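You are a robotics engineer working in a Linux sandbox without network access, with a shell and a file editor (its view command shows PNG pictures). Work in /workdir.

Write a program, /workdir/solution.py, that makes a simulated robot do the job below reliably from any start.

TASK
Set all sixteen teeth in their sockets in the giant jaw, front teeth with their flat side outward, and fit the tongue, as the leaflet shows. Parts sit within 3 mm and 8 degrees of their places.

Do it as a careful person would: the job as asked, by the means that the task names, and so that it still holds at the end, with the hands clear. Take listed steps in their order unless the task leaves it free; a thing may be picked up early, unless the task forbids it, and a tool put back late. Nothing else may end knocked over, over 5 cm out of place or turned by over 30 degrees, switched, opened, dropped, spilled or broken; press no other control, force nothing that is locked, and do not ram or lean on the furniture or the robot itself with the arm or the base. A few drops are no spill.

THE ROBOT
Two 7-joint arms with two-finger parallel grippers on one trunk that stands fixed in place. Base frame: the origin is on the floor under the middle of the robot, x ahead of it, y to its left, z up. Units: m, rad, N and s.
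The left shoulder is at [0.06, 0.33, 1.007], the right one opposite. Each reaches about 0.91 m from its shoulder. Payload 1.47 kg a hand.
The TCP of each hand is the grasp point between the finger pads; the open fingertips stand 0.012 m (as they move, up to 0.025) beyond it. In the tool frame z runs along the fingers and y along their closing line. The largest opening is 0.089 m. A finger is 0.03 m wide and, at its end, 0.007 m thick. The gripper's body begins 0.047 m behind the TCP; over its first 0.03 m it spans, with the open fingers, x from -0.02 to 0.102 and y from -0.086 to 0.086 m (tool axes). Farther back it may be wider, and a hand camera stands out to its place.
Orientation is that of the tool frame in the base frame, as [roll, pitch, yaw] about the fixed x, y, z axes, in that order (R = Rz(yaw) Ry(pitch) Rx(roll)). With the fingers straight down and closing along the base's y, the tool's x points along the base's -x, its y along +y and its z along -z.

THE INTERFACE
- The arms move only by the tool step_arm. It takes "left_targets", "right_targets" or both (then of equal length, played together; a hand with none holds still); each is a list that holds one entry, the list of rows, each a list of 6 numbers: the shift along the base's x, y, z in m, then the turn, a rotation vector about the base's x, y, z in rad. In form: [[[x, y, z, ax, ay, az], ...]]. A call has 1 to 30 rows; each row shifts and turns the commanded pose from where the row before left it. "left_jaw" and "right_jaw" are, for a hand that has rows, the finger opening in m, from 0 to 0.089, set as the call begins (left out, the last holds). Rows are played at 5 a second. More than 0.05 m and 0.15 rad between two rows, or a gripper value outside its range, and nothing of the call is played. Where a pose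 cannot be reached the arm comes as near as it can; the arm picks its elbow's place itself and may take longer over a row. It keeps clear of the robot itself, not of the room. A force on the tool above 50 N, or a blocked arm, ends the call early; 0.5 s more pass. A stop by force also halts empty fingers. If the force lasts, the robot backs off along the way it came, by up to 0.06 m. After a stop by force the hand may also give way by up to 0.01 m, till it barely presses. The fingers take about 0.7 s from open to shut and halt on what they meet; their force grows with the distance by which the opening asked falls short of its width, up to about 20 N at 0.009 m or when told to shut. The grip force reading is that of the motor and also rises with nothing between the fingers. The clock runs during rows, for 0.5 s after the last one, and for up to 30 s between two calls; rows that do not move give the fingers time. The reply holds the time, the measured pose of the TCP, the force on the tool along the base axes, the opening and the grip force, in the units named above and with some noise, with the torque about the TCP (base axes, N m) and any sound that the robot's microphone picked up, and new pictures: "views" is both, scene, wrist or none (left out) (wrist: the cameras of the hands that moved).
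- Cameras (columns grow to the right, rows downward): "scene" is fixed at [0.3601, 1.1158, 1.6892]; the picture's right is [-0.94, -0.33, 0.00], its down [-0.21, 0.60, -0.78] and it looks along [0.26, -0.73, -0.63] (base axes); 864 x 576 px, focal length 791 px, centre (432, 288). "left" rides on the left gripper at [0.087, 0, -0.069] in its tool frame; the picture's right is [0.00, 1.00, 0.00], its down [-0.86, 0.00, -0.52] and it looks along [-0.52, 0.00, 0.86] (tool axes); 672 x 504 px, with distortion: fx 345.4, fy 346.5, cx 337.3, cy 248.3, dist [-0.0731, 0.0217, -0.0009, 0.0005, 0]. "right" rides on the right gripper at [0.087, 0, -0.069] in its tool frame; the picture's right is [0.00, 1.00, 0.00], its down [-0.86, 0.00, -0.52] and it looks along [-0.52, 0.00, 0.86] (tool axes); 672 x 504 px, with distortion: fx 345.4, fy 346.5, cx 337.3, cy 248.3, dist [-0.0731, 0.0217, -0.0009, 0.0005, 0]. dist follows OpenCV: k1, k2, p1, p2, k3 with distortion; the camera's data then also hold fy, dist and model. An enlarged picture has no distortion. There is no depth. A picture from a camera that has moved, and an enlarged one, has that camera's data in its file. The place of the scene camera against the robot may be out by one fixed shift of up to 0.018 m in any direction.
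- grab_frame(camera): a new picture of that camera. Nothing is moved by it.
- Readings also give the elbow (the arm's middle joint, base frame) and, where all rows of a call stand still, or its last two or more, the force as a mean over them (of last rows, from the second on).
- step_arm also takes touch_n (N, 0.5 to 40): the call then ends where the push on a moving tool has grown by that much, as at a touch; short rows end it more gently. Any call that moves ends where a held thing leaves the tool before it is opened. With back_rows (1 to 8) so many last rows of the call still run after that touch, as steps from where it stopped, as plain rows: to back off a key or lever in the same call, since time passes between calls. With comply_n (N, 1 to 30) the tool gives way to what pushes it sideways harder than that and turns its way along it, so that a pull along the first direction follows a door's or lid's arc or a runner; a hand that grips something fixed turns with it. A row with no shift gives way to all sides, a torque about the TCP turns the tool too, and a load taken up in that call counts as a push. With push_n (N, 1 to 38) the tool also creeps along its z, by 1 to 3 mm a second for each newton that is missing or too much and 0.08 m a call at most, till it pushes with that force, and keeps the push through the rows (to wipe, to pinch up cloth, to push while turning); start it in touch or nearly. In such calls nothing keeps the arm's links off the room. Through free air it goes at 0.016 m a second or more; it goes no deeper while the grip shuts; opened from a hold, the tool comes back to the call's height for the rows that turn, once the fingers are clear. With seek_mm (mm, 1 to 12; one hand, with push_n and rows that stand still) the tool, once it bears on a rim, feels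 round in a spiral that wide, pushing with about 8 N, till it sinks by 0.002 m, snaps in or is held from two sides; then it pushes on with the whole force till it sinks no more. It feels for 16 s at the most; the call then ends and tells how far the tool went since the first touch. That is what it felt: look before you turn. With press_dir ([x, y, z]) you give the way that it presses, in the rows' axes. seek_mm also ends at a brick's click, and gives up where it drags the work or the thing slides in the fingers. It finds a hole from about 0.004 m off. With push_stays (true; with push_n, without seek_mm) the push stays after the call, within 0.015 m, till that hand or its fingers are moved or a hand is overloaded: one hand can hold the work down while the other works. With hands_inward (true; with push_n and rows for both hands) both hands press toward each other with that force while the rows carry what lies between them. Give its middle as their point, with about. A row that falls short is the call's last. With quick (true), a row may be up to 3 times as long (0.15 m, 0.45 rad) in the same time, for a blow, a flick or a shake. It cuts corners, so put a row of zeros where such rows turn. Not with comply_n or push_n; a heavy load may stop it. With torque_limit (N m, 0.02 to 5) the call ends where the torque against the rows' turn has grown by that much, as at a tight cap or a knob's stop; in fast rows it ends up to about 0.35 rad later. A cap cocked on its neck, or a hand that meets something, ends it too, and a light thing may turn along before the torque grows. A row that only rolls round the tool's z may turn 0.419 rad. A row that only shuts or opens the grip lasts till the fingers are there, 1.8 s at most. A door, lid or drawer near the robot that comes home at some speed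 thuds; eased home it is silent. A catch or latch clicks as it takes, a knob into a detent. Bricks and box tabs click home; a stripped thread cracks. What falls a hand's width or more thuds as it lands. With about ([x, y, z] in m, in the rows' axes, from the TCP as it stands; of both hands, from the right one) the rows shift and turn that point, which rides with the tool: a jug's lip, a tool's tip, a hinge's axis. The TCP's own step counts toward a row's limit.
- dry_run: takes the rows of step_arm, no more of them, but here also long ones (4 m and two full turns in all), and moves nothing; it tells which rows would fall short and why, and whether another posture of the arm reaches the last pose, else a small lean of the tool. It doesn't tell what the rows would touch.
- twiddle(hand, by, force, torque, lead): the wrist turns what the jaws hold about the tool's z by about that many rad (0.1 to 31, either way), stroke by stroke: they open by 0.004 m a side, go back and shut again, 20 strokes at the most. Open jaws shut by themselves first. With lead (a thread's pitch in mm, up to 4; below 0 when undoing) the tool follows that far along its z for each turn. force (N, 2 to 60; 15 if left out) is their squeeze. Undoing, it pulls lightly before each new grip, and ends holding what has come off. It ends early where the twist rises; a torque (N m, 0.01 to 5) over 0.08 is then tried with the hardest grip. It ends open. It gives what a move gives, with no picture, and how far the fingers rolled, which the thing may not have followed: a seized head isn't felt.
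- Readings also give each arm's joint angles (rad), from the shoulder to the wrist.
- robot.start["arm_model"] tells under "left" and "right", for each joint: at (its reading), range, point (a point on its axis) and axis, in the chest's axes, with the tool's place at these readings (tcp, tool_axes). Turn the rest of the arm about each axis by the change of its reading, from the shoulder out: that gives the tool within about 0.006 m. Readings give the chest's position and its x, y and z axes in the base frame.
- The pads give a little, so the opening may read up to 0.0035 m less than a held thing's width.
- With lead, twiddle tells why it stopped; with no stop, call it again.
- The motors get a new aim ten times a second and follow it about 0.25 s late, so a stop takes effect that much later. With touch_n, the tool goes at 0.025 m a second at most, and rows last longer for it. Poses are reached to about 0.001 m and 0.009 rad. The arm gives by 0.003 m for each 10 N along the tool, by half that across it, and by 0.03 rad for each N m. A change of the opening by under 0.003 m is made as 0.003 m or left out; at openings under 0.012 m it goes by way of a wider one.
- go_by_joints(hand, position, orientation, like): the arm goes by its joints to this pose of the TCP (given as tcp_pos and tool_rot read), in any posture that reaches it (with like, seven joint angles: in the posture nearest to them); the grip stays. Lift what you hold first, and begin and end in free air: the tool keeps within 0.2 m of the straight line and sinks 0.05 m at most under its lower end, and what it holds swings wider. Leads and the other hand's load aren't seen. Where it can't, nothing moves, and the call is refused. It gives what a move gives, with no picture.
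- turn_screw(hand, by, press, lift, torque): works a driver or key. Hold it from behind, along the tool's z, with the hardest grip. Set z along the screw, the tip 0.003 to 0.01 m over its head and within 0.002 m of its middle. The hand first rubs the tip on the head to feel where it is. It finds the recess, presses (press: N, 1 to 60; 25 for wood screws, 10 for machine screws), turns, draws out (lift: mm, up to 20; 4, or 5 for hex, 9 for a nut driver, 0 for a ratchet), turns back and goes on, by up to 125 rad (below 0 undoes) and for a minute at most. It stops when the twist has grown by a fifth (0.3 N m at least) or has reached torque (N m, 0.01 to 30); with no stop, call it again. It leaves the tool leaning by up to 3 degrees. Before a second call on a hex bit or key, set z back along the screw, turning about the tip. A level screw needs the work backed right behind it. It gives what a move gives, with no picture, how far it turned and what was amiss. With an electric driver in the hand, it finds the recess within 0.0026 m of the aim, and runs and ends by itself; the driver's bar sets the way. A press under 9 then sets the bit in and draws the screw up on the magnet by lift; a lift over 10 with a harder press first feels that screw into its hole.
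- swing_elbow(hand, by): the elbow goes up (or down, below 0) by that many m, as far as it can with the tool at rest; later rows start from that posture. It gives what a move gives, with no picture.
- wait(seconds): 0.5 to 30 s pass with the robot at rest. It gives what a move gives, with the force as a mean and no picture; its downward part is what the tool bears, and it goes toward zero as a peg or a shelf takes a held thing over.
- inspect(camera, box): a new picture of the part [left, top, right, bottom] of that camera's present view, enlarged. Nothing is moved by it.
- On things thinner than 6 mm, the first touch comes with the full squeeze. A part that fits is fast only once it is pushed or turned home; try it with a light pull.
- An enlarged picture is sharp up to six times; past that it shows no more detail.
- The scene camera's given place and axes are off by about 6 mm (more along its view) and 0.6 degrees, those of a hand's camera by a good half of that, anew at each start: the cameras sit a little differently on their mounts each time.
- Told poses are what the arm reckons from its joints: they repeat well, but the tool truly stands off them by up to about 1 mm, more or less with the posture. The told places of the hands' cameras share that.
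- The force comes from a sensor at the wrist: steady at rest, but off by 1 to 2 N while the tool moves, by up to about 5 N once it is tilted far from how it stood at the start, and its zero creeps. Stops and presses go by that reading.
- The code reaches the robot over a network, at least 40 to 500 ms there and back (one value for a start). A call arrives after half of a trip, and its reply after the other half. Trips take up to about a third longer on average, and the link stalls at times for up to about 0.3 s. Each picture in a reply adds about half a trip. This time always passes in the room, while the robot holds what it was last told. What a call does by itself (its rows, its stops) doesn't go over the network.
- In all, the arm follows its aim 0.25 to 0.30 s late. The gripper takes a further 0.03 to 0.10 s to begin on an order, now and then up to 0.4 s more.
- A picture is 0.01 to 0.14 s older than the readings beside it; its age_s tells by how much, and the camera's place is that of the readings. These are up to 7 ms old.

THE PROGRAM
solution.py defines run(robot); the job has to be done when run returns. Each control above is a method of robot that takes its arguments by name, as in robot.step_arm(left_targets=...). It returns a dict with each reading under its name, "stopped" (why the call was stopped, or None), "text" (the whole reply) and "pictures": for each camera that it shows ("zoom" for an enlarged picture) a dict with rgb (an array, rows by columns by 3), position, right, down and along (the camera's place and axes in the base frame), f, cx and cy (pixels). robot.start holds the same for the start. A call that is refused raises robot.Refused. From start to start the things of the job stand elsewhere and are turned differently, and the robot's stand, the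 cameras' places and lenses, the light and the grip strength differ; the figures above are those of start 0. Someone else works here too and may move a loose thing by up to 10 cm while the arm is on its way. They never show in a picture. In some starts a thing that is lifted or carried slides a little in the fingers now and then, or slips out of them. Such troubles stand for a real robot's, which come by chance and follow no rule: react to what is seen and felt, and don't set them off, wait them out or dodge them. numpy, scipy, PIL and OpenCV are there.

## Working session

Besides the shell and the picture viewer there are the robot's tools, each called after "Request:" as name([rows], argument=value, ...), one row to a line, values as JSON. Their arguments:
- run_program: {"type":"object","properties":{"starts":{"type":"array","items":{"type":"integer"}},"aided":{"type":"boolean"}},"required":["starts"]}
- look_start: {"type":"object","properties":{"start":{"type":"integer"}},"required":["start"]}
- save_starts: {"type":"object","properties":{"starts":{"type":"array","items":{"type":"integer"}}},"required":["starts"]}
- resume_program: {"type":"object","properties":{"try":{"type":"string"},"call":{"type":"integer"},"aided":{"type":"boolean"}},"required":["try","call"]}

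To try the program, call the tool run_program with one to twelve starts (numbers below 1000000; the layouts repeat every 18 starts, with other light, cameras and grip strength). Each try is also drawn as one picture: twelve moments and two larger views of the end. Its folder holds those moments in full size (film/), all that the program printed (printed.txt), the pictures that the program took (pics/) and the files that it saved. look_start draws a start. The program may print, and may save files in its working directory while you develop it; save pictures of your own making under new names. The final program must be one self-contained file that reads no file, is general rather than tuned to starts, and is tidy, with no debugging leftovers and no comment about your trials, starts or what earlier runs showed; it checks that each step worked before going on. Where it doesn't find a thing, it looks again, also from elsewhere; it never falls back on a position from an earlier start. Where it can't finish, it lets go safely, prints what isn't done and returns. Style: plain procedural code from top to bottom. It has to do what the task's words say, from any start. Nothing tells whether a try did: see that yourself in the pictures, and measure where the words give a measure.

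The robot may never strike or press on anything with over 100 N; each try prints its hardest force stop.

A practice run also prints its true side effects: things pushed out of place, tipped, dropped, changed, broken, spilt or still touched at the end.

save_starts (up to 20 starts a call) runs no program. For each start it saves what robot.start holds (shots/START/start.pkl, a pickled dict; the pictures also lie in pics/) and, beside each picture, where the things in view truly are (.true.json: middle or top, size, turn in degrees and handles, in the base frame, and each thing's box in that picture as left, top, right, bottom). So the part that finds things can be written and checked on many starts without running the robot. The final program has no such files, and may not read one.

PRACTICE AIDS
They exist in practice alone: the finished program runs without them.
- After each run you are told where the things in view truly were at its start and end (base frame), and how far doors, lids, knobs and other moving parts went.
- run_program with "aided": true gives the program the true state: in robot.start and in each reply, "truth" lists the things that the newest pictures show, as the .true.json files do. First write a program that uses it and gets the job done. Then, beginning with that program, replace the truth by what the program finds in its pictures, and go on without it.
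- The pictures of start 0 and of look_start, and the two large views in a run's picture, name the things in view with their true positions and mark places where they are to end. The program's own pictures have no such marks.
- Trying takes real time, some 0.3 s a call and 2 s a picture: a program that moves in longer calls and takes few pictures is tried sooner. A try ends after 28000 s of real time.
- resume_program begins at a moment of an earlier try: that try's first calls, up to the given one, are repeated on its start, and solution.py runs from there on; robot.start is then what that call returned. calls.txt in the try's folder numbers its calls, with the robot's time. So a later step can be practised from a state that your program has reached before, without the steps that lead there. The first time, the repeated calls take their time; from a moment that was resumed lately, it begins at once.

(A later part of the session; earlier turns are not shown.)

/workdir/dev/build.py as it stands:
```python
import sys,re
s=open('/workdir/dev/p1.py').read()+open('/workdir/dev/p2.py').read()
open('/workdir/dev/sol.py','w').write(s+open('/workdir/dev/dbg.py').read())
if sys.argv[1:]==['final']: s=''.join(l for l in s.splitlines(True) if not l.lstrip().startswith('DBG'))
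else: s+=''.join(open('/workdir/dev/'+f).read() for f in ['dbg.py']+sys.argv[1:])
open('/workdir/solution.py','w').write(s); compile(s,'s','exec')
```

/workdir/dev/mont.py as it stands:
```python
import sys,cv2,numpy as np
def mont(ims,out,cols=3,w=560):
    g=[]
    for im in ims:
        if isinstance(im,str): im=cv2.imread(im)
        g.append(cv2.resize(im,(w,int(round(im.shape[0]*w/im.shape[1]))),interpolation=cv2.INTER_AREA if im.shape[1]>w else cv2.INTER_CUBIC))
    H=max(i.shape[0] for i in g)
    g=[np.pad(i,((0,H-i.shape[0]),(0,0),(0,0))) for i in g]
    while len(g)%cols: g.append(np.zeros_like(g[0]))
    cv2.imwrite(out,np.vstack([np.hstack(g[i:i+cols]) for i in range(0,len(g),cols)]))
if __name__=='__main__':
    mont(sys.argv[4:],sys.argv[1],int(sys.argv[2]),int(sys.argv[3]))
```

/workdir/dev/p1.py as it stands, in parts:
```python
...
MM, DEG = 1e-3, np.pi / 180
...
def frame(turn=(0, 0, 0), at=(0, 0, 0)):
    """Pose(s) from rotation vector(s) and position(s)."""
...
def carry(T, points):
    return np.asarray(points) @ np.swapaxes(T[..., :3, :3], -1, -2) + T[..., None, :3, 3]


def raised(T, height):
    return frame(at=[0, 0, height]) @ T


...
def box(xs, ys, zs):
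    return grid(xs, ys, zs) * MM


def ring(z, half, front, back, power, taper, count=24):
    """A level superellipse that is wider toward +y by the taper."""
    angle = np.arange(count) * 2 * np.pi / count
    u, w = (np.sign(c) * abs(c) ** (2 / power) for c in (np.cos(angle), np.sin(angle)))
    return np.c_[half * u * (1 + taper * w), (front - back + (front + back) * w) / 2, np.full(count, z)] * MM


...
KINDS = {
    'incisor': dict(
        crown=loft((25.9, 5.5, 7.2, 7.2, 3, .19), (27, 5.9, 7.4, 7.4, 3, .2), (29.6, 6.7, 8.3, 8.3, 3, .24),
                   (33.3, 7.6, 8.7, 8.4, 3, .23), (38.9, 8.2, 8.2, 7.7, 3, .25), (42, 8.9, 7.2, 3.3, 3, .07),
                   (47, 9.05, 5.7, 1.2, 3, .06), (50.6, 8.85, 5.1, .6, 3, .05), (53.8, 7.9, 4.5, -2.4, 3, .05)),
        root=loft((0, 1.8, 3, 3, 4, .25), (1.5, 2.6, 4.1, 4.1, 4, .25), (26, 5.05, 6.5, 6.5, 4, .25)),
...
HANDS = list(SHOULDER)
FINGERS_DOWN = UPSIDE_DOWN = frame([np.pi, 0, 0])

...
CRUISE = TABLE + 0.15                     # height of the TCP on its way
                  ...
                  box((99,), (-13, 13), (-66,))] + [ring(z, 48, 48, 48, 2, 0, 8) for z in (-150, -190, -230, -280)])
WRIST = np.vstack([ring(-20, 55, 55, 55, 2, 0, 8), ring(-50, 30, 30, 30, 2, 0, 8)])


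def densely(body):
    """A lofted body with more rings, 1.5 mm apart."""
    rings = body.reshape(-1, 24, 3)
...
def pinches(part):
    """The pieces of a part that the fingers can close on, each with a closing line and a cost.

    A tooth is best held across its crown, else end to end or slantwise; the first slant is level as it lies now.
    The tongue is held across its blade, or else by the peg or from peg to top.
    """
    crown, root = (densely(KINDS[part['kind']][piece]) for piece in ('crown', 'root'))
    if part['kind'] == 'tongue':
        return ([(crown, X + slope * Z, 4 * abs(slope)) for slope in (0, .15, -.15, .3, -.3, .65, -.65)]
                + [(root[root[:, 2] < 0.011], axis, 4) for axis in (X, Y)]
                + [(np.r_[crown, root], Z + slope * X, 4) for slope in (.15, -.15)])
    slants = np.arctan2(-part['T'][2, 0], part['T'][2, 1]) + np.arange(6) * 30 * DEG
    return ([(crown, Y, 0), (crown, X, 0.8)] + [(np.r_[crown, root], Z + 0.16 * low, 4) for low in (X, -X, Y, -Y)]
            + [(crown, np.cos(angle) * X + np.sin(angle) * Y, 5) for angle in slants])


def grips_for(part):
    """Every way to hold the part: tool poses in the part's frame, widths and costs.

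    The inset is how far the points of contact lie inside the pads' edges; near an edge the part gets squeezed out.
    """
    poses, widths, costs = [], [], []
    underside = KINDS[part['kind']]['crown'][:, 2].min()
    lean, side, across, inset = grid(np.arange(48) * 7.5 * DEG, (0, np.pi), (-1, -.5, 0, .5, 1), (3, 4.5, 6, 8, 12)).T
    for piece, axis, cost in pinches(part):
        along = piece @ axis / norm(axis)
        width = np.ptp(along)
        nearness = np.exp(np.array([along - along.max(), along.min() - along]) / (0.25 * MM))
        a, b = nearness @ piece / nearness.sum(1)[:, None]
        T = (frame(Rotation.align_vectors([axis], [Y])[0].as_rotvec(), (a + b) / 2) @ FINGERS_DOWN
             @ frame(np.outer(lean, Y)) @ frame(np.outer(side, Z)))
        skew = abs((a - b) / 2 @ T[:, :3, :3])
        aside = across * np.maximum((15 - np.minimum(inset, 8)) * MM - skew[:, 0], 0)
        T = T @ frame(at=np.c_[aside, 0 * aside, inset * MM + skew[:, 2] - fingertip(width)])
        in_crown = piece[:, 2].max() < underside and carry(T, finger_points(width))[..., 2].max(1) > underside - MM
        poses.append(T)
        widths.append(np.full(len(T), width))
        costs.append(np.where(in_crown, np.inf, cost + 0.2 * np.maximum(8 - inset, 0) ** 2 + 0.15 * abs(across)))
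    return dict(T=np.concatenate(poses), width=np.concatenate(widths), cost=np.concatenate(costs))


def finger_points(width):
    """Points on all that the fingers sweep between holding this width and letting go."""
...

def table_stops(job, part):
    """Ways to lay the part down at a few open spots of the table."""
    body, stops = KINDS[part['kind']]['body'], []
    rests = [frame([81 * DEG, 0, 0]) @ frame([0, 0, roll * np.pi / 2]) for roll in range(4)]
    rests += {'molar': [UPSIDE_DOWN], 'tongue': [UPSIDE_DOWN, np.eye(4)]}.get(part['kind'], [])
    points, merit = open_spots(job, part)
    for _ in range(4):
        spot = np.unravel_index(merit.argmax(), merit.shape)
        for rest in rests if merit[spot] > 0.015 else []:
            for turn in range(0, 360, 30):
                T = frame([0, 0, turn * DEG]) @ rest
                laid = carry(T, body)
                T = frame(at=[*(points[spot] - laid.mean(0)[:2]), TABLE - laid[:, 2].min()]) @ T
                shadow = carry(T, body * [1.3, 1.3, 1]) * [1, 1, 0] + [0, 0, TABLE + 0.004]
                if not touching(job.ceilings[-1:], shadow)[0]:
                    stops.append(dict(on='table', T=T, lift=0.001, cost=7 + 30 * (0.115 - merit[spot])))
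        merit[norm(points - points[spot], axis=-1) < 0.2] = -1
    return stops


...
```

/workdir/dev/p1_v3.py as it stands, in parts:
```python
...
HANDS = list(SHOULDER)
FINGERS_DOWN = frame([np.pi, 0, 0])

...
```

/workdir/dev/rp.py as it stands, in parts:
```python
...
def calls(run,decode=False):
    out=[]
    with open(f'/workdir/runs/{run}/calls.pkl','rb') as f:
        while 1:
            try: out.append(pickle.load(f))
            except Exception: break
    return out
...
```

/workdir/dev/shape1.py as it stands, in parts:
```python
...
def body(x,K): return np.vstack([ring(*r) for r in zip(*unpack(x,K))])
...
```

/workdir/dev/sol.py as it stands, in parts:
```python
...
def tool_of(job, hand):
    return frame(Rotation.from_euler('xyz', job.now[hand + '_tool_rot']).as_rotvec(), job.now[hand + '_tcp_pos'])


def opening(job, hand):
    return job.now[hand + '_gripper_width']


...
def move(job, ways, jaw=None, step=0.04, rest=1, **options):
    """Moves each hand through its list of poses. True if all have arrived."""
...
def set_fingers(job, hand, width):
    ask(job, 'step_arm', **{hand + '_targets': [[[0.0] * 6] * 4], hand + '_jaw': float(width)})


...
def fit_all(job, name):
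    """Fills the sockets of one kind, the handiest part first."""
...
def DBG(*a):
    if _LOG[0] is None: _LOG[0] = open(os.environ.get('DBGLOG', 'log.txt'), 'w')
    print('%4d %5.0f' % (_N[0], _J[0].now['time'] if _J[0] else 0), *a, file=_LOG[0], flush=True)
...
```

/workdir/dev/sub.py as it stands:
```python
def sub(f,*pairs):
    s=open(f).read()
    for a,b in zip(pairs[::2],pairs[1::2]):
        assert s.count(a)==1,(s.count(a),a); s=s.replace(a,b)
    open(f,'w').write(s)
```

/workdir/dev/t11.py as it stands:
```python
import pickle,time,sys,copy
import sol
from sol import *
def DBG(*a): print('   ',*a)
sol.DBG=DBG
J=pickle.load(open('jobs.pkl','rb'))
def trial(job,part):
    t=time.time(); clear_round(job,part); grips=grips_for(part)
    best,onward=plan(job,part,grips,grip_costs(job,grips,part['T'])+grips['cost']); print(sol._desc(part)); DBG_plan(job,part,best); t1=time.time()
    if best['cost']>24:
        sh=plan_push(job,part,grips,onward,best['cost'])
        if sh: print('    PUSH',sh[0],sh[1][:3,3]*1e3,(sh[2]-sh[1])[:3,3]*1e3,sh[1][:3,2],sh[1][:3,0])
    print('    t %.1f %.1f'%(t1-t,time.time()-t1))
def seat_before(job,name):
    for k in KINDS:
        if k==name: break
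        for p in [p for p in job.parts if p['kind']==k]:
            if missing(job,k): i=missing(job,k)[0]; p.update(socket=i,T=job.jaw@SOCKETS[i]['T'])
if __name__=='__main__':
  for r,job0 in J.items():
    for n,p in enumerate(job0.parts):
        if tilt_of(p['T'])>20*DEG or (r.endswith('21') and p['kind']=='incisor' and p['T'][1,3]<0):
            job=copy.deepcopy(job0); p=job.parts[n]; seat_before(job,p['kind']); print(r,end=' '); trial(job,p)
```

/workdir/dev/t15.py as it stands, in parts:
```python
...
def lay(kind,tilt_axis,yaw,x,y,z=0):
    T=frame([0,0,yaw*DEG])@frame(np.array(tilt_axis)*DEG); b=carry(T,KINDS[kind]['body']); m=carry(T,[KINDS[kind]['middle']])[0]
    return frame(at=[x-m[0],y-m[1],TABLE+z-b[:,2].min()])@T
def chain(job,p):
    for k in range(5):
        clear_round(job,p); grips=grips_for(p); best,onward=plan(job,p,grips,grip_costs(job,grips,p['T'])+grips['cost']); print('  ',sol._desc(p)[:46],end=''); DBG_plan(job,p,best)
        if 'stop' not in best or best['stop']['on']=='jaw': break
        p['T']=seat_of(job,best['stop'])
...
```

```bash
cd /workdir/dev; cat t15.py; echo ------; cat t17.py; echo -----; cat sub.py; cat sm.py; cat rp.py
```

```text
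# follow the plan chain for a dropped tongue
from t11 import *
def lay(kind,tilt_axis,yaw,x,y,z=0):
    T=frame([0,0,yaw*DEG])@frame(np.array(tilt_axis)*DEG); b=carry(T,KINDS[kind]['body']); m=carry(T,[KINDS[kind]['middle']])[0]
    return frame(at=[x-m[0],y-m[1],TABLE+z-b[:,2].min()])@T
def chain(job,p):
    for k in range(5):
        clear_round(job,p); grips=grips_for(p); best,onward=plan(job,p,grips,grip_costs(job,grips,p['T'])+grips['cost']); print('  ',sol._desc(p)[:46],end=''); DBG_plan(job,p,best)
        if 'stop' not in best or best['stop']['on']=='jaw': break
        p['T']=seat_of(job,best['stop'])
if __name__=='__main__':
  for r,a,yaw,x,y in (('014_start19',[175,0,0],8,.837,.458),('014_start18',[0,69,0],93,.770,.255),('014_start18',[0,69,0],30,.84,.33),('014_start18',[0,-69,0],60,.84,.33),('014_start18',[175,0,0],100,.84,-.05)):
    job=copy.deepcopy(J[r]); seat_before(job,'tongue'); p=[p for p in job.parts if p['kind']=='tongue'][0]; p['T']=lay('tongue',a,yaw,x,y); print(r); chain(job,p)
------
from t15 import *
ims=[]
for r in ('020_start50','020_start49'):
    job=copy.deepcopy(J[r]); p=job.parts[0]; trial(job,p)
    im=cv2.applyColorMap(np.clip(job.ceilings[0]/3.2,0,255).astype(np.uint8),cv2.COLORMAP_VIRIDIS)
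    for piece in ('crown','root'): paint(im,on_grid(carry(p['T'],KINDS[p['kind']][piece]),MM),(255,255,255))
    c=on_grid(middle_of(p),MM).astype(int); ims.append(cv2.resize(im[c[1]-90:c[1]+90,c[0]-80:c[0]+80][::-1,::-1],None,fx=3,fy=3,interpolation=0))
cv2.imwrite('../v/a.png',np.hstack(ims))
-----
def sub(f,*pairs):
    s=open(f).read()
    for a,b in zip(pairs[::2],pairs[1::2]):
        assert s.count(a)==1,(s.count(a),a); s=s.replace(a,b)
    open(f,'w').write(s)
import sys,re,glob,numpy as np
np.set_printoptions(suppress=True,linewidth=200,precision=2)
vec=lambda l:[np.array(v.replace(',',' ').split(),float) for v in re.findall(r'\[([-\d\., ]+)\]',l)]
ST={}
def st(k,v): ST.setdefault(k,[]).append(v)
for d in sorted(sum((glob.glob(f'/workdir/runs/{a}*') for a in sys.argv[1:]),[])):
    print('==',d.split('/')[-1]); n=0
    for l in open(d+'/log.txt'):
        l=l.rstrip(); w=l.split(); show=False
        if len(w)<3 or not w[0].isdigit(): continue
        t=w[2]; v=vec(l)
        if t in('look','pre'):
            if 'None' in l: show=True
            else:
                sc,sh=map(float,re.search(r'sc (\S+)/(\S+)',l).groups()); mv,ma=map(float,re.search(r'moved (\S+) (\S+)',l).groups())
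                st(t+'_'+('ton' if w[3]=='ton' else 'tooth'),sc if t=='look' else sh); show=sc<0.66 or mv>3 or (t=='pre' and sh<.7)
                m=re.search(r'true (\w+) .*tilt (\S+) yaw',l)
                if m and np.linalg.norm(v[-1])<15: show|=m[1]!=w[3] or np.linalg.norm(v[-1])>3.5 or abs(float(m[2])-float(re.search(r'tilt (\S+)',l)[1]))>4
        elif t=='grip':
            a=float(re.search(r'\] (\d\.\d\d)',l)[1]); st('grip',a); st('gripshift',np.linalg.norm(v[0])); m=re.search(r'tilt (\S+)',l)
            show=a<0.42 or np.linalg.norm(v[0])>2 or (m and np.linalg.norm(v[2])<15 and (np.linalg.norm(v[2])>3 or 4<float(m[1])<70))
        elif t=='seat': a=float(w[-2]); st('seat',a); st('seatshift',np.linalg.norm(v[0])); show=a<0.55 or np.linalg.norm(v[0])>2.5
        elif t=='sits': a=float(w[-2]); st('sits'+('T' if w[3]=='16' else ''),a); st('sitsshift',np.linalg.norm(v[0])); show=a<0.5 or np.linalg.norm(v[0])>1.8
        elif t=='lowered,': st('short',float(w[4])); show=float(w[4])>3
        elif t=='gripped': st('dw',float(w[3])-float(w[5])); show=abs(float(w[3])-float(w[5]))>1.2
        elif t in('plan','push'): show=False
        elif t=='PLAN': show=' jaw ' not in l or float(w[-1])>8 or max(map(int,re.search(r'lean (\d+)>(\d+)',l).groups()))>45
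        elif t=='stopped': show='changed by as much' not in l
        elif t=='SHORT': show=float(w[4])>3 or float(w[6])>2
        elif t=='SURVEY': l=re.sub(r'trays.*\)\]','',l); show=True
        elif t=='calibrated': st('cal',float(w[3])); show=float(w[3])<.45
        elif t=='check': st('check',float(w[4])); show=float(w[4])<.5
        else: show=True
        if show:
            n+=1
            if n<=int(__import__('os').environ.get('N',22)): print(re.sub(r' +',' ',l if t=='grip' else l.split('|')[0])[:130])
print(' | '.join(f'{k} {np.min(v):.2f}/{np.median(v):.2f}/{np.max(v):.2f}' for k,v in ST.items()))
import sys; sys.path.insert(0,'/workdir/dev')
import pickle,cv2,numpy as np
def calls(run,decode=False):
    out=[]
    with open(f'/workdir/runs/{run}/calls.pkl','rb') as f:
        while 1:
            try: out.append(pickle.load(f))
            except Exception: break
    return out
def pic(c):
    p=dict(list(c[2]['pictures'].values())[0]); p['rgb']=cv2.imdecode(p['rgb'],1); return p
```

```bash
cd /workdir/runs; for d in 022_start57 022_start61 022_start69; do ls $d | head -20; ls $d/pics | wc -l; grep -n "look ton" $d/log.txt | tail -1; done; cat ../dev/vp.py
```

```text
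calls.pkl
calls.txt
film
film.png
log.txt
pics
printed.txt
solution.py
1308
344:1509  1934 look ton [847.6 585.9  23.5] tilt 57 yaw 120 sc 0.74/0.67 moved 0.2 1 | true mol d [ -20.  -320.9   24.6] tilt 0 yaw -88
calls.pkl
calls.txt
film
film.png
log.txt
pics
printed.txt
solution.py
1274
361:1513  2210 look ton [609.3 173.1  21.4] tilt 57 yaw 76 sc 0.78/0.71 moved 0.5 1 | true inc d [ 59.2 -76.9  29.7] tilt 0 yaw 144
calls.pkl
calls.txt
film
film.png
log.txt
pics
printed.txt
solution.py
900
246:1040  1331 look ton [888.3 172.7  21. ] tilt 58 yaw -148 sc 0.79/0.74 moved 0.3 0 | true mol d [-63.6 -69.7  26.8] tilt 0 yaw -87
from rp import *
from mont import mont
import sys
# usage: vp.py out cols w run:i,j,k ...
ims=[]
for a in sys.argv[4:]:
    run,ids=a.split(':'); C=calls(run)
    for i in ids.split(','):
        im=np.ascontiguousarray(pic(C[int(i)])['rgb'][...,::-1]); cv2.putText(im,i,(5,25),0,0.9,(0,255,255),2); ims.append(im)
mont(ims,'/workdir/v/'+sys.argv[1],int(sys.argv[2]),int(sys.argv[3]))
```

```bash
cd /workdir/dev; python - <<'E'
from rp import *
for r,n in (('022_start61',1092),('022_start69',582)):
    C=calls(r); print([(i,C[i][0]) for i in range(n-8,n+1) if C[i][2]['pictures']])
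E
python vp.py a.png 3 450 022_start61:1088,1090,1092 022_start69:578,580,582
```

```text
[(1085, 'inspect'), (1088, 'inspect'), (1090, 'inspect'), (1092, 'inspect')]
[(575, 'inspect'), (578, 'inspect'), (580, 'inspect'), (582, 'inspect')]
```

View /workdir/v/a.png

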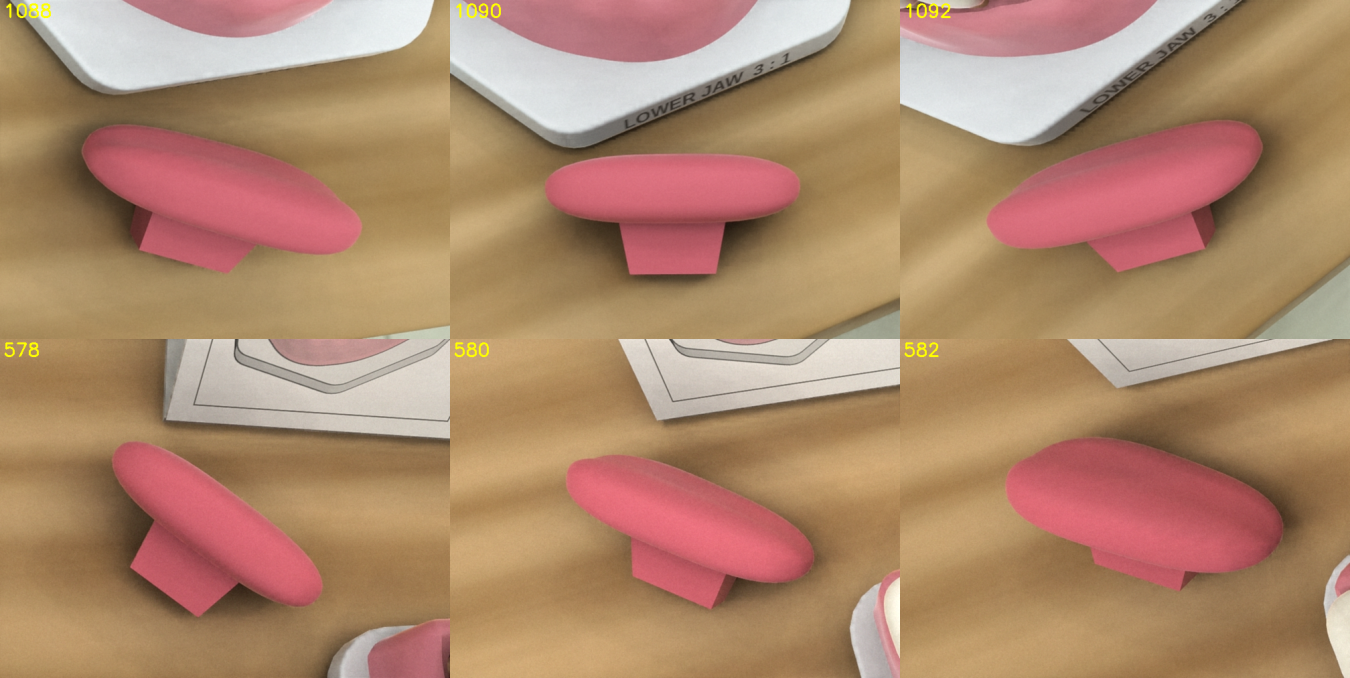

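```bash
cd /workdir/dev; cp p1.py p1_v4.py; cp p2.py p2_v4.py; python - <<'E'
from sub import sub
sub('p1.py',
"""    The tongue is held across its blade, or else by the peg or from peg to top.
""","""    The tongue is held across its blade, or else by the peg, from peg to top, or by the faces of its upper edge.
""",
"""                + [(np.r_[crown, root], Z + slope * X, 4) for slope in (.15, -.15)])
""","""                + [(np.r_[crown, root], Z + slope * X, 4) for slope in (.15, -.15)]
                + [(box((np.copysign(x, part['T'][2, 0]),), (y,), (18.7, 39)), Z, 5)
                   for x, y in ((14, 0), (10, 24), (10, -24))])
""",
"""    underside = KINDS[part['kind']]['crown'][:, 2].min()
""","""    bodies = [KINDS[part['kind']][piece] for piece in ('crown', 'root')]
""",
"""        in_crown = piece[:, 2].max() < underside and carry(T, finger_points(width))[..., 2].max(1) > underside - MM
""","""        fouled = sum(enters(carry(T, finger_points(width)), body) for body in bodies if not enters(piece, body))
""",
"np.where(in_crown, np.inf,","np.where(fouled, np.inf,",
"""def grips_for(part):""","""def enters(points, body):
    \"\"\"Whether any point of each set of points lies in the box round a body.\"\"\"
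    return ((points > body.min(0) - MM) & (points < body.max(0) + MM)).all(-1).any(-1)


def grips_for(part):""",
"""    rests = [frame([81 * DEG, 0, 0]) @ frame([0, 0, roll * np.pi / 2]) for roll in range(4)]
    rests += {'molar': [UPSIDE_DOWN], 'tongue': [UPSIDE_DOWN, np.eye(4)]}.get(part['kind'], [])
""","""    rests = [frame([81 * DEG, 0, 0]) @ frame([0, 0, roll * DEG]) for roll in (0, 180, 90, 270)]
    rests = {'molar': rests + [UPSIDE_DOWN], 'tongue': rests[:2] + [UPSIDE_DOWN, np.eye(4)]}.get(part['kind'], rests)
""")
E
python build.py; cat t11.py; cat > t18.py <<'E'
from t15 import *
import time
for k in KINDS:
    g=grips_for(dict(kind=k,T=frame([0,57*DEG,0]))); print(k,np.isfinite(g['cost']).reshape(-1,2400).sum(1))
for r,a,yaw,x,y in (('014_start19',[175,0,0],8,.837,.458),('014_start18',[0,57,0],93,.770,.255),('014_start18',[0,57,0],30,.84,.33),('014_start18',[0,-57,0],60,.84,.33),('014_start18',[0,57,0],170,.88,.2),('014_start18',[175,0,0],100,.84,-.05),('014_start18',[175,0,0],45,.88,.34)):
    t=time.time(); job=copy.deepcopy(J[r]); seat_before(job,'tongue'); p=[p for p in job.parts if p['kind']=='tongue'][0]; p['T']=lay('tongue',a,yaw,x,y); print(r); chain(job,p); print(time.time()-t)
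E
python t18.py
```

```text
import pickle,time,sys,copy
import sol
from sol import *
def DBG(*a): print('   ',*a)
sol.DBG=DBG
J=pickle.load(open('jobs.pkl','rb'))
def trial(job,part):
    t=time.time(); clear_round(job,part); grips=grips_for(part)
    best,onward=plan(job,part,grips,grip_costs(job,grips,part['T'])+grips['cost']); print(sol._desc(part)); DBG_plan(job,part,best); t1=time.time()
    if best['cost']>24:
        sh=plan_push(job,part,grips,onward,best['cost'])
        if sh: print('    PUSH',sh[0],sh[1][:3,3]*1e3,(sh[2]-sh[1])[:3,3]*1e3,sh[1][:3,2],sh[1][:3,0])
    print('    t %.1f %.1f'%(t1-t,time.time()-t1))
def seat_before(job,name):
    for k in KINDS:
        if k==name: break
        for p in [p for p in job.parts if p['kind']==k]:
            if missing(job,k): i=missing(job,k)[0]; p.update(socket=i,T=job.jaw@SOCKETS[i]['T'])
if __name__=='__main__':
  for r,job0 in J.items():
    for n,p in enumerate(job0.parts):
        if tilt_of(p['T'])>20*DEG or (r.endswith('21') and p['kind']=='incisor' and p['T'][1,3]<0):
            job=copy.deepcopy(job0); p=job.parts[n]; seat_before(job,p['kind']); print(r,end=' '); trial(job,p)
incisor [2400 2400 2400 2400 2400 2400 2400 2400 2400 2400 2400 2400]
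canine [2400 2400 2400 2400 2400 2400 2400 2400 2400 2400 2400 2400]
premolar [2400 2400 2400 2400 2400 2400 2400 2400 2400 2400 2400 2400]
molar [2400 2400 2400 2400 2400 2400 2400 2400 2400 2400 2400 2400]
tongue [2400 2400 2400 2400 2400 2400 2400  308  264 2400 2400   76  166  166]
014_start19
   ton [837.  458.   12.1] tilt 175 yaw -82 sc 0.    PLAN tongue left pinch 8 across 1 inset 6 lean 30>30 cost 26.8 table None lift 1.0
   ton [604.  124.   10.8] tilt 180 yaw 180 sc 0.    PLAN tongue left pinch 0 across 1 inset 6 lean 52>46 cost 14.0 table None lift 1.0
   ton [605.8 331.1  45.7] tilt 81 yaw -120 sc 0.    PLAN tongue left pinch 0 across 0 inset 8 lean 36>45 cost 2.0 jaw 16 lift 1.0
8.711538791656494
014_start18
   ton [770. 255.  22.] tilt 57 yaw -177 sc 0.73/    NOPLAN
4.926538705825806
014_start18
   ton [840. 330.  22.] tilt 57 yaw 120 sc 0.73/0    PLAN tongue left pinch 12 across -0.5 inset 4.5 lean 54>46 cost 23.0 table None lift 1.0
   ton [606.2   0.9  45.7] tilt 81 yaw 60 sc 0.73    PLAN tongue left pinch 0 across 0 inset 8 lean 43>38 cost 2.1 jaw 16 lift 1.0
5.3544347286224365
014_start18
   ton [840. 330.  22.] tilt 57 yaw 150 sc 0.73/0    PLAN tongue left pinch 12 across 0.5 inset 6 lean 59>38 cost 22.5 table None lift 1.0
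   ton [606.2   7.1  45.7] tilt 81 yaw -60 sc 0.7    PLAN tongue right pinch 0 across 0 inset 8 lean 36>45 cost 2.9 jaw 16 lift 1.0
5.482406139373779
014_start18
   ton [880. 200.  22.] tilt 57 yaw -100 sc 0.73/    NOPLAN
5.067985534667969
014_start18
   ton [840.  -50.   12.1] tilt 175 yaw 10 sc 0.7    PLAN tongue right pinch 0 across 1 inset 6 lean 50>54 cost 23.4 table None lift 1.0
   ton [ 608.  -235.6   45.7] tilt 81 yaw -90 sc     PLAN tongue right pinch 0 across 0 inset 8 lean 36>45 cost 11.5 table None lift 1.0
   ton [608.    4.   29.2] tilt 0 yaw -0 sc 0.73/    PLAN tongue left pinch 0 across -0.5 inset 8 lean 8>8 cost 2.4 jaw 16 lift 1.0
10.572757720947266
014_start18
   ton [880.  340.   12.1] tilt 175 yaw -45 sc 0.    PLAN tongue left pinch 0 across 1 inset 6 lean 57>47 cost 24.1 table None lift 1.0
   ton [606.2   0.9  45.7] tilt 81 yaw -120 sc 0.    PLAN tongue left pinch 0 across 0 inset 8 lean 43>38 cost 11.4 table None lift 1.0
   ton [608.    4.   29.2] tilt 0 yaw -0 sc 0.73/    PLAN tongue left pinch 0 across -0.5 inset 8 lean 8>8 cost 2.4 jaw 16 lift 1.0
10.313252925872803
```

```bash
cd /workdir/dev; python - <<'E'
from sub import sub
sub('p1.py',
"""    rests = [frame([81 * DEG, 0, 0]) @ frame([0, 0, roll * DEG]) for roll in (0, 180, 90, 270)]
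    rests = {'molar': rests + [UPSIDE_DOWN], 'tongue': rests[:2] + [UPSIDE_DOWN, np.eye(4)]}.get(part['kind'], rests)
""","""    rests = [frame([tilt * DEG, 0, 0]) @ frame([0, 0, roll * DEG]) for tilt, roll in RESTS[part['kind']]]
""",
"""def table_stops(job, part):""","""def table_stops(job, part):""",
"""WRIST = np.vstack([ring(-20, 55, 55, 55, 2, 0, 8), ring(-50, 30, 30, 30, 2, 0, 8)])
""","""WRIST = np.vstack([ring(-20, 55, 55, 55, 2, 0, 8), ring(-50, 30, 30, 30, 2, 0, 8)])
LYING = [(81, roll) for roll in (0, 90, 180, 270)]    # tilt and roll, in degrees, at which a part may be laid down
RESTS = dict(incisor=LYING, canine=LYING, premolar=LYING, molar=LYING + [(180, 0)],
             tongue=[(81, 0), (57, 90), (81, 180), (57, 270), (180, 0), (0, 0)])
""",
"FINGERS_DOWN = UPSIDE_DOWN = frame","FINGERS_DOWN = frame")
E
python build.py; python t18.py | tail -n +6
cat > inj_tongue.py <<'E'


# ---- test: the tongue alone, with deliberate drops during the lift
_bring = bring; _R = [None]; _drops = [0]
def bring(job, hand, goal):
    if _R[0] is None: _R[0] = np.random.default_rng(int(job.robot.start['pictures']['left']['rgb'].sum()) % 100000)
    r = _R[0]; w = opening(job, hand)
    if job.carrying and _drops[0] < 1:
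        _drops[0] += 1
        T = tool_of(job, hand); T = raised(T, r.uniform(0, max(CRUISE - T[2, 3], 0.001)))
        move(job, {hand: [T]}, rest=0)
        DBG('DROP at', T[:3, 3] * 1e3, 'w %.0f' % (w * 1e3))
        set_fingers(job, hand, min(w + 0.006, 0.089)); set_fingers(job, hand, 0)
        return False
    return _bring(job, hand, goal)
def assemble(job):
    fit_all(job, 'tongue')
    return True
E
python build.py inj_tongue.py
```

```text
014_start19
   ton [837.  458.   12.1] tilt 175 yaw -82 sc 0.    PLAN tongue left pinch 8 across 1 inset 6 lean 30>30 cost 26.8 table None lift 1.0
   ton [604.  124.   10.8] tilt 180 yaw 180 sc 0.    PLAN tongue left pinch 0 across 1 inset 6 lean 52>46 cost 14.0 table None lift 1.0
   ton [605.8 331.1  45.7] tilt 81 yaw -120 sc 0.    PLAN tongue left pinch 0 across 0 inset 8 lean 36>45 cost 2.0 jaw 16 lift 1.0
10.75534200668335
014_start18
   ton [770. 255.  22.] tilt 57 yaw -177 sc 0.73/    NOPLAN
6.011679649353027
014_start18
   ton [840. 330.  22.] tilt 57 yaw 120 sc 0.73/0    PLAN tongue left pinch 12 across -0.5 inset 4.5 lean 54>46 cost 23.0 table None lift 1.0
   ton [606.2   0.9  45.7] tilt 81 yaw 60 sc 0.73    PLAN tongue left pinch 0 across 0 inset 8 lean 43>38 cost 2.1 jaw 16 lift 1.0
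6.4936559200286865
014_start18
   ton [840. 330.  22.] tilt 57 yaw 150 sc 0.73/0    PLAN tongue left pinch 12 across 0.5 inset 6 lean 59>38 cost 22.5 table None lift 1.0
   ton [606.2   7.1  45.7] tilt 81 yaw -60 sc 0.7    PLAN tongue right pinch 0 across 0 inset 8 lean 36>45 cost 2.9 jaw 16 lift 1.0
6.566730976104736
014_start18
   ton [880. 200.  22.] tilt 57 yaw -100 sc 0.73/    NOPLAN
6.146425008773804
014_start18
   ton [840.  -50.   12.1] tilt 175 yaw 10 sc 0.7    PLAN tongue right pinch 0 across 1 inset 6 lean 50>54 cost 23.4 table None lift 1.0
   ton [ 608.  -235.6   45.7] tilt 81 yaw -90 sc     PLAN tongue right pinch 0 across 0 inset 8 lean 36>45 cost 11.5 table None lift 1.0
   ton [608.    4.   29.2] tilt 0 yaw -0 sc 0.73/    PLAN tongue left pinch 0 across -0.5 inset 8 lean 8>8 cost 2.4 jaw 16 lift 1.0
12.628924369812012
014_start18
   ton [880.  340.   12.1] tilt 175 yaw -45 sc 0.    PLAN tongue left pinch 0 across 1 inset 6 lean 57>47 cost 24.1 table None lift 1.0
   ton [606.2   0.9  45.7] tilt 81 yaw -120 sc 0.    PLAN tongue left pinch 0 across 0 inset 8 lean 43>38 cost 11.4 table None lift 1.0
   ton [608.    4.   29.2] tilt 0 yaw -0 sc 0.73/    PLAN tongue left pinch 0 across -0.5 inset 8 lean 8>8 cost 2.4 jaw 16 lift 1.0
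12.440866708755493
```

Request:
run_program(starts=[77,78,79,80,81,82], aided=true)

```text
start 77: the program ran to its end; ended at 285 s after 234 calls; force stops 0; side effects: none; picture: runs/023_start77/film.png
truly, at the start (base frame, m): giant jaw middle [0.717, 0.12, 0.762], turned -87.0 degrees; incisor tooth middle [0.644, 0.413, 0.772], turned -90.0 degrees; incisor tooth middle [0.75, 0.486, 0.772], turned -105.0 degrees; incisor tooth middle [0.621, -0.211, 0.767], turned 101.0 degrees; incisor tooth middle [0.64, -0.184, 0.767], turned -150.0 degrees; canine tooth middle [0.704, 0.468, 0.774], turned -90.0 degrees; canine tooth middle [0.68, -0.216, 0.774], turned -88.0 degrees; premolar tooth middle [0.644, 0.357, 0.77], turned -90.0 degrees; premolar tooth middle [0.704, 0.303, 0.77], turned -90.0 degrees; premolar tooth middle [0.673, -0.051, 0.77], turned -88.0 degrees; premolar tooth middle [0.735, -0.103, 0.77], turned -88.0 degrees; molar tooth middle [0.644, 0.468, 0.769], turned -90.0 degrees; molar tooth middle [0.644, 0.303, 0.769], turned -90.0 degrees; molar tooth middle [0.704, 0.413, 0.769], turned -90.0 degrees; molar tooth middle [0.675, -0.106, 0.769], turned -88.0 degrees; molar tooth middle [0.738, -0.158, 0.769], turned -88.0 degrees
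truly, at the end (base frame, m): giant jaw middle [0.717, 0.12, 0.762], turned -87.0 degrees; incisor tooth middle [0.644, 0.413, 0.772], turned -90.0 degrees; incisor tooth middle [0.75, 0.486, 0.772], turned -105.0 degrees; incisor tooth middle [0.621, -0.211, 0.767], turned 101.0 degrees; incisor tooth middle [0.64, -0.184, 0.767], turned -150.0 degrees; canine tooth middle [0.704, 0.468, 0.774], turned -90.0 degrees; canine tooth middle [0.68, -0.216, 0.774], turned -88.0 degrees; premolar tooth middle [0.644, 0.358, 0.77], turned -90.0 degrees; premolar tooth middle [0.704, 0.303, 0.77], turned -90.0 degrees; premolar tooth middle [0.673, -0.051, 0.77], turned -88.0 degrees; premolar tooth middle [0.735, -0.103, 0.77], turned -88.0 degrees; molar tooth middle [0.644, 0.468, 0.769], turned -90.0 degrees; molar tooth middle [0.644, 0.303, 0.769], turned -90.0 degrees; molar tooth middle [0.704, 0.413, 0.769], turned -90.0 degrees; molar tooth middle [0.675, -0.106, 0.769], turned -88.0 degrees; molar tooth middle [0.738, -0.158, 0.769], turned -88.0 degrees
Not fitted: 4 x incisor, 2 x canine, 4 x premolar, 6 x molar, 1 x tongue

start 78: the program ran to its end; ended at 459 s after 335 calls; force stops 0; side effects: tj tongue on the floor; picture: runs/023_start78/film.png
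truly, at the start (base frame, m): giant jaw middle [0.74, 0.03, 0.762], turned -90.0 degrees; incisor tooth middle [0.653, 0.307, 0.772], turned -89.0 degrees; incisor tooth middle [0.754, 0.372, 0.772], turned -171.0 degrees; incisor tooth middle [0.621, -0.292, 0.767], turned -17.0 degrees; incisor tooth middle [0.72, -0.142, 0.772], turned -90.0 degrees; canine tooth middle [0.712, 0.363, 0.774], turned -89.0 degrees; canine tooth middle [0.66, -0.307, 0.774], turned -90.0 degrees; premolar tooth middle [0.654, 0.252, 0.77], turned -89.0 degrees; premolar tooth middle [0.714, 0.198, 0.77], turned -89.0 degrees; premolar tooth middle [0.66, -0.143, 0.77], turned -90.0 degrees; premolar tooth middle [0.72, -0.198, 0.77], turned -90.0 degrees; molar tooth middle [0.652, 0.362, 0.769], turned -89.0 degrees; molar tooth middle [0.654, 0.197, 0.769], turned -89.0 degrees; molar tooth middle [0.713, 0.308, 0.769], turned -89.0 degrees; molar tooth middle [0.66, -0.197, 0.769], turned -90.0 degrees; molar tooth middle [0.72, -0.252, 0.769], turned -90.0 degrees
truly, at the end (base frame, m): giant jaw middle [0.74, 0.03, 0.762], turned -90.0 degrees; incisor tooth middle [0.653, 0.307, 0.772], turned -89.0 degrees; incisor tooth middle [0.754, 0.372, 0.772], turned -171.0 degrees; incisor tooth middle [0.621, -0.292, 0.767], turned -17.0 degrees; incisor tooth middle [0.722, -0.143, 0.772], turned -90.0 degrees; canine tooth middle [0.712, 0.363, 0.774], turned -89.0 degrees; canine tooth middle [0.66, -0.307, 0.774], turned -90.0 degrees; premolar tooth middle [0.654, 0.252, 0.77], turned -89.0 degrees; premolar tooth middle [0.714, 0.198, 0.77], turned -89.0 degrees; premolar tooth middle [0.662, -0.142, 0.77], turned -90.0 degrees; premolar tooth middle [0.721, -0.198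, 0.77], turned -90.0 degrees; molar tooth middle [0.652, 0.362, 0.769], turned -89.0 degrees; molar tooth middle [0.654, 0.197, 0.769], turned -89.0 degrees; molar tooth middle [0.713, 0.308, 0.769], turned -89.0 degrees; molar tooth middle [0.661, -0.197, 0.769], turned -90.0 degrees; molar tooth middle [0.721, -0.253, 0.769], turned -90.0 degrees
Not fitted: 4 x incisor, 2 x canine, 4 x premolar, 6 x molar, 1 x tongue

start 79: the program ran to its end; ended at 522 s after 344 calls; force stops 0; side effects: none; picture: runs/023_start79/film.png
truly, at the start (base frame, m): giant jaw middle [0.734, 0.073, 0.762], turned -89.0 degrees; incisor tooth middle [0.644, 0.363, 0.772], turned -90.0 degrees; incisor tooth middle [0.586, 0.384, 0.748], turned -119.0 degrees; incisor tooth middle [0.642, -0.207, 0.772], turned -97.0 degrees; incisor tooth middle [0.715, -0.105, 0.772], turned -97.0 degrees; canine tooth middle [0.704, 0.417, 0.774], turned -90.0 degrees; canine tooth middle [0.635, -0.262, 0.774], turned -97.0 degrees; premolar tooth middle [0.644, 0.307, 0.77], turned -90.0 degrees; premolar tooth middle [0.704, 0.252, 0.77], turned -90.0 degrees; premolar tooth middle [0.655, -0.098, 0.77], turned -97.0 degrees; premolar tooth middle [0.708, -0.16, 0.77], turned -97.0 degrees; molar tooth middle [0.644, 0.417, 0.769], turned -90.0 degrees; molar tooth middle [0.644, 0.252, 0.769], turned -90.0 degrees; molar tooth middle [0.814, 0.423, 0.764], turned -87.0 degrees; molar tooth middle [0.649, -0.152, 0.769], turned -97.0 degrees; molar tooth middle [0.702, -0.214, 0.769], turned -97.0 degrees
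truly, at the end (base frame, m): giant jaw middle [0.734, 0.073, 0.762], turned -89.0 degrees; incisor tooth middle [0.644, 0.363, 0.772], turned -90.0 degrees; incisor tooth middle [0.586, 0.384, 0.748], turned -119.0 degrees; incisor tooth middle [0.642, -0.207, 0.772], turned -97.0 degrees; incisor tooth middle [0.715, -0.105, 0.772], turned -97.0 degrees; canine tooth middle [0.704, 0.418, 0.774], turned -90.0 degrees; canine tooth middle [0.635, -0.262, 0.774], turned -97.0 degrees; premolar tooth middle [0.644, 0.308, 0.77], turned -90.0 degrees; premolar tooth middle [0.704, 0.253, 0.77], turned -90.0 degrees; premolar tooth middle [0.655, -0.098, 0.77], turned -97.0 degrees; premolar tooth middle [0.708, -0.16, 0.77], turned -97.0 degrees; molar tooth middle [0.644, 0.418, 0.769], turned -90.0 degrees; molar tooth middle [0.644, 0.253, 0.769], turned -90.0 degrees; molar tooth middle [0.814, 0.423, 0.764], turned -87.0 degrees; molar tooth middle [0.649, -0.152, 0.769], turned -97.0 degrees; molar tooth middle [0.702, -0.214, 0.769], turned -97.0 degrees
Not fitted: 4 x incisor, 2 x canine, 4 x premolar, 6 x molar

start 80: the program ran to its end; ended at 301 s after 235 calls; force stops 0; side effects: none; picture: runs/023_start80/film.png
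truly, at the start (base frame, m): giant jaw middle [0.74, 0.13, 0.762], turned -90.0 degrees; incisor tooth middle [0.615, 0.414, 0.772], turned -92.0 degrees; incisor tooth middle [0.738, 0.487, 0.772], turned 73.0 degrees; incisor tooth middle [0.65, -0.152, 0.772], turned -96.0 degrees; incisor tooth middle [0.721, -0.049, 0.772], turned -96.0 degrees; canine tooth middle [0.677, 0.467, 0.774], turned -92.0 degrees; canine tooth middle [0.644, -0.207, 0.774], turned -96.0 degrees; premolar tooth middle [0.614, 0.359, 0.77], turned -92.0 degrees; premolar tooth middle [0.672, 0.302, 0.77], turned -92.0 degrees; premolar tooth middle [0.618, -0.013, 0.765], turned -121.0 degrees; premolar tooth middle [0.715, -0.104, 0.77], turned -96.0 degrees; molar tooth middle [0.617, 0.469, 0.769], turned -92.0 degrees; molar tooth middle [0.612, 0.304, 0.769], turned -92.0 degrees; molar tooth middle [0.675, 0.412, 0.769], turned -92.0 degrees; molar tooth middle [0.656, -0.098, 0.769], turned -96.0 degrees; molar tooth middle [0.709, -0.159, 0.769], turned -96.0 degrees
truly, at the end (base frame, m): giant jaw middle [0.74, 0.13, 0.762], turned -90.0 degrees; incisor tooth middle [0.615, 0.414, 0.772], turned -92.0 degrees; incisor tooth middle [0.738, 0.487, 0.772], turned 73.0 degrees; incisor tooth middle [0.65, -0.152, 0.772], turned -96.0 degrees; incisor tooth middle [0.721, -0.049, 0.772], turned -96.0 degrees; canine tooth middle [0.677, 0.467, 0.774], turned -92.0 degrees; canine tooth middle [0.644, -0.207, 0.774], turned -96.0 degrees; premolar tooth middle [0.614, 0.359, 0.77], turned -92.0 degrees; premolar tooth middle [0.672, 0.302, 0.77], turned -92.0 degrees; premolar tooth middle [0.618, -0.013, 0.765], turned -121.0 degrees; premolar tooth middle [0.715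, -0.104, 0.77], turned -96.0 degrees; molar tooth middle [0.617, 0.469, 0.769], turned -92.0 degrees; molar tooth middle [0.612, 0.304, 0.769], turned -92.0 degrees; molar tooth middle [0.676, 0.412, 0.769], turned -92.0 degrees; molar tooth middle [0.656, -0.098, 0.769], turned -96.0 degrees; molar tooth middle [0.709, -0.159, 0.769], turned -96.0 degrees
Not fitted: 4 x incisor, 2 x canine, 4 x premolar, 6 x molar

start 81: the program ran to its end; ended at 568 s after 401 calls; force stops 0; side effects: none; picture: runs/023_start81/film.png
truly, at the start (base frame, m): giant jaw middle [0.706, 0.019, 0.762], turned -87.0 degrees; incisor tooth middle [0.783, 0.376, 0.772], turned -28.0 degrees; incisor tooth middle [0.741, 0.383, 0.772], turned 136.0 degrees; incisor tooth middle [0.69, -0.263, 0.772], turned -86.0 degrees; incisor tooth middle [0.742, -0.15, 0.772], turned -86.0 degrees; canine tooth middle [0.704, 0.367, 0.774], turned -90.0 degrees; canine tooth middle [0.693, -0.318, 0.774], turned -86.0 degrees; premolar tooth middle [0.644, 0.257, 0.77], turned -90.0 degrees; premolar tooth middle [0.704, 0.202, 0.77], turned -90.0 degrees; premolar tooth middle [0.682, -0.154, 0.77], turned -86.0 degrees; premolar tooth middle [0.746, -0.205, 0.77], turned -86.0 degrees; molar tooth middle [0.644, 0.367, 0.769], turned -90.0 degrees; molar tooth middle [0.644, 0.202, 0.769], turned -90.0 degrees; molar tooth middle [0.704, 0.312, 0.769], turned -90.0 degrees; molar tooth middle [0.686, -0.209, 0.769], turned -86.0 degrees; molar tooth middle [0.75, -0.259, 0.769], turned -86.0 degrees
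truly, at the end (base frame, m): giant jaw middle [0.706, 0.019, 0.762], turned -87.0 degrees; incisor tooth middle [0.784, 0.376, 0.772], turned -28.0 degrees; incisor tooth middle [0.742, 0.383, 0.772], turned 136.0 degrees; incisor tooth middle [0.69, -0.263, 0.772], turned -86.0 degrees; incisor tooth middle [0.742, -0.15, 0.772], turned -86.0 degrees; canine tooth middle [0.705, 0.368, 0.774], turned -90.0 degrees; canine tooth middle [0.693, -0.318, 0.774], turned -86.0 degrees; premolar tooth middle [0.645, 0.258, 0.77], turned -90.0 degrees; premolar tooth middle [0.705, 0.203, 0.77], turned -90.0 degrees; premolar tooth middle [0.682, -0.154, 0.77], turned -86.0 degrees; premolar tooth middle [0.746, -0.205, 0.77], turned -86.0 degrees; molar tooth middle [0.645, 0.368, 0.769], turned -90.0 degrees; molar tooth middle [0.645, 0.203, 0.769], turned -90.0 degrees; molar tooth middle [0.705, 0.313, 0.769], turned -90.0 degrees; molar tooth middle [0.686, -0.209, 0.769], turned -86.0 degrees; molar tooth middle [0.75, -0.259, 0.769], turned -86.0 degrees
Not fitted: 4 x incisor, 2 x canine, 4 x premolar, 6 x molar

start 82: the program ran to its end; ended at 519 s after 349 calls; force stops 0; side effects: none; picture: runs/023_start82/film.png
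truly, at the start (base frame, m): giant jaw middle [0.727, 0.125, 0.762], turned -89.0 degrees; incisor tooth middle [0.644, 0.413, 0.772], turned -90.0 degrees; incisor tooth middle [0.704, 0.358, 0.772], turned -90.0 degrees; incisor tooth middle [0.591, -0.157, 0.748], turned -103.0 degrees; incisor tooth middle [0.72, -0.042, 0.772], turned -90.0 degrees; canine tooth middle [0.704, 0.468, 0.774], turned -90.0 degrees; canine tooth middle [0.66, -0.207, 0.774], turned -90.0 degrees; premolar tooth middle [0.604, 0.403, 0.765], turned -8.0 degrees; premolar tooth middle [0.704, 0.303, 0.77], turned -90.0 degrees; premolar tooth middle [0.66, -0.042, 0.77], turned -90.0 degrees; premolar tooth middle [0.72, -0.097, 0.77], turned -90.0 degrees; molar tooth middle [0.859, 0.448, 0.752], turned -51.0 degrees; molar tooth middle [0.644, 0.303, 0.769], turned -90.0 degrees; molar tooth middle [0.747, 0.479, 0.769], turned 88.0 degrees; molar tooth middle [0.66, -0.097, 0.769], turned -90.0 degrees; molar tooth middle [0.72, -0.152, 0.769], turned -90.0 degrees
truly, at the end (base frame, m): giant jaw middle [0.727, 0.125, 0.762], turned -89.0 degrees; incisor tooth middle [0.644, 0.413, 0.772], turned -90.0 degrees; incisor tooth middle [0.704, 0.358, 0.772], turned -90.0 degrees; incisor tooth middle [0.591, -0.157, 0.748], turned -103.0 degrees; incisor tooth middle [0.72, -0.042, 0.772], turned -90.0 degrees; canine tooth middle [0.704, 0.468, 0.774], turned -90.0 degrees; canine tooth middle [0.66, -0.207, 0.774], turned -90.0 degrees; premolar tooth middle [0.604, 0.403, 0.765], turned -8.0 degrees; premolar tooth middle [0.704, 0.303, 0.77], turned -90.0 degrees; premolar tooth middle [0.66, -0.042, 0.77], turned -90.0 degrees; premolar tooth middle [0.72, -0.097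, 0.77], turned -90.0 degrees; molar tooth middle [0.954, 0.521, 0.752], turned -136.0 degrees; molar tooth middle [0.644, 0.303, 0.769], turned -90.0 degrees; molar tooth middle [0.747, 0.479, 0.769], turned 88.0 degrees; molar tooth middle [0.66, -0.097, 0.769], turned -90.0 degrees; molar tooth middle [0.72, -0.152, 0.769], turned -90.0 degrees
Not fitted: 4 x incisor, 2 x canine, 4 x premolar, 6 x molar
```

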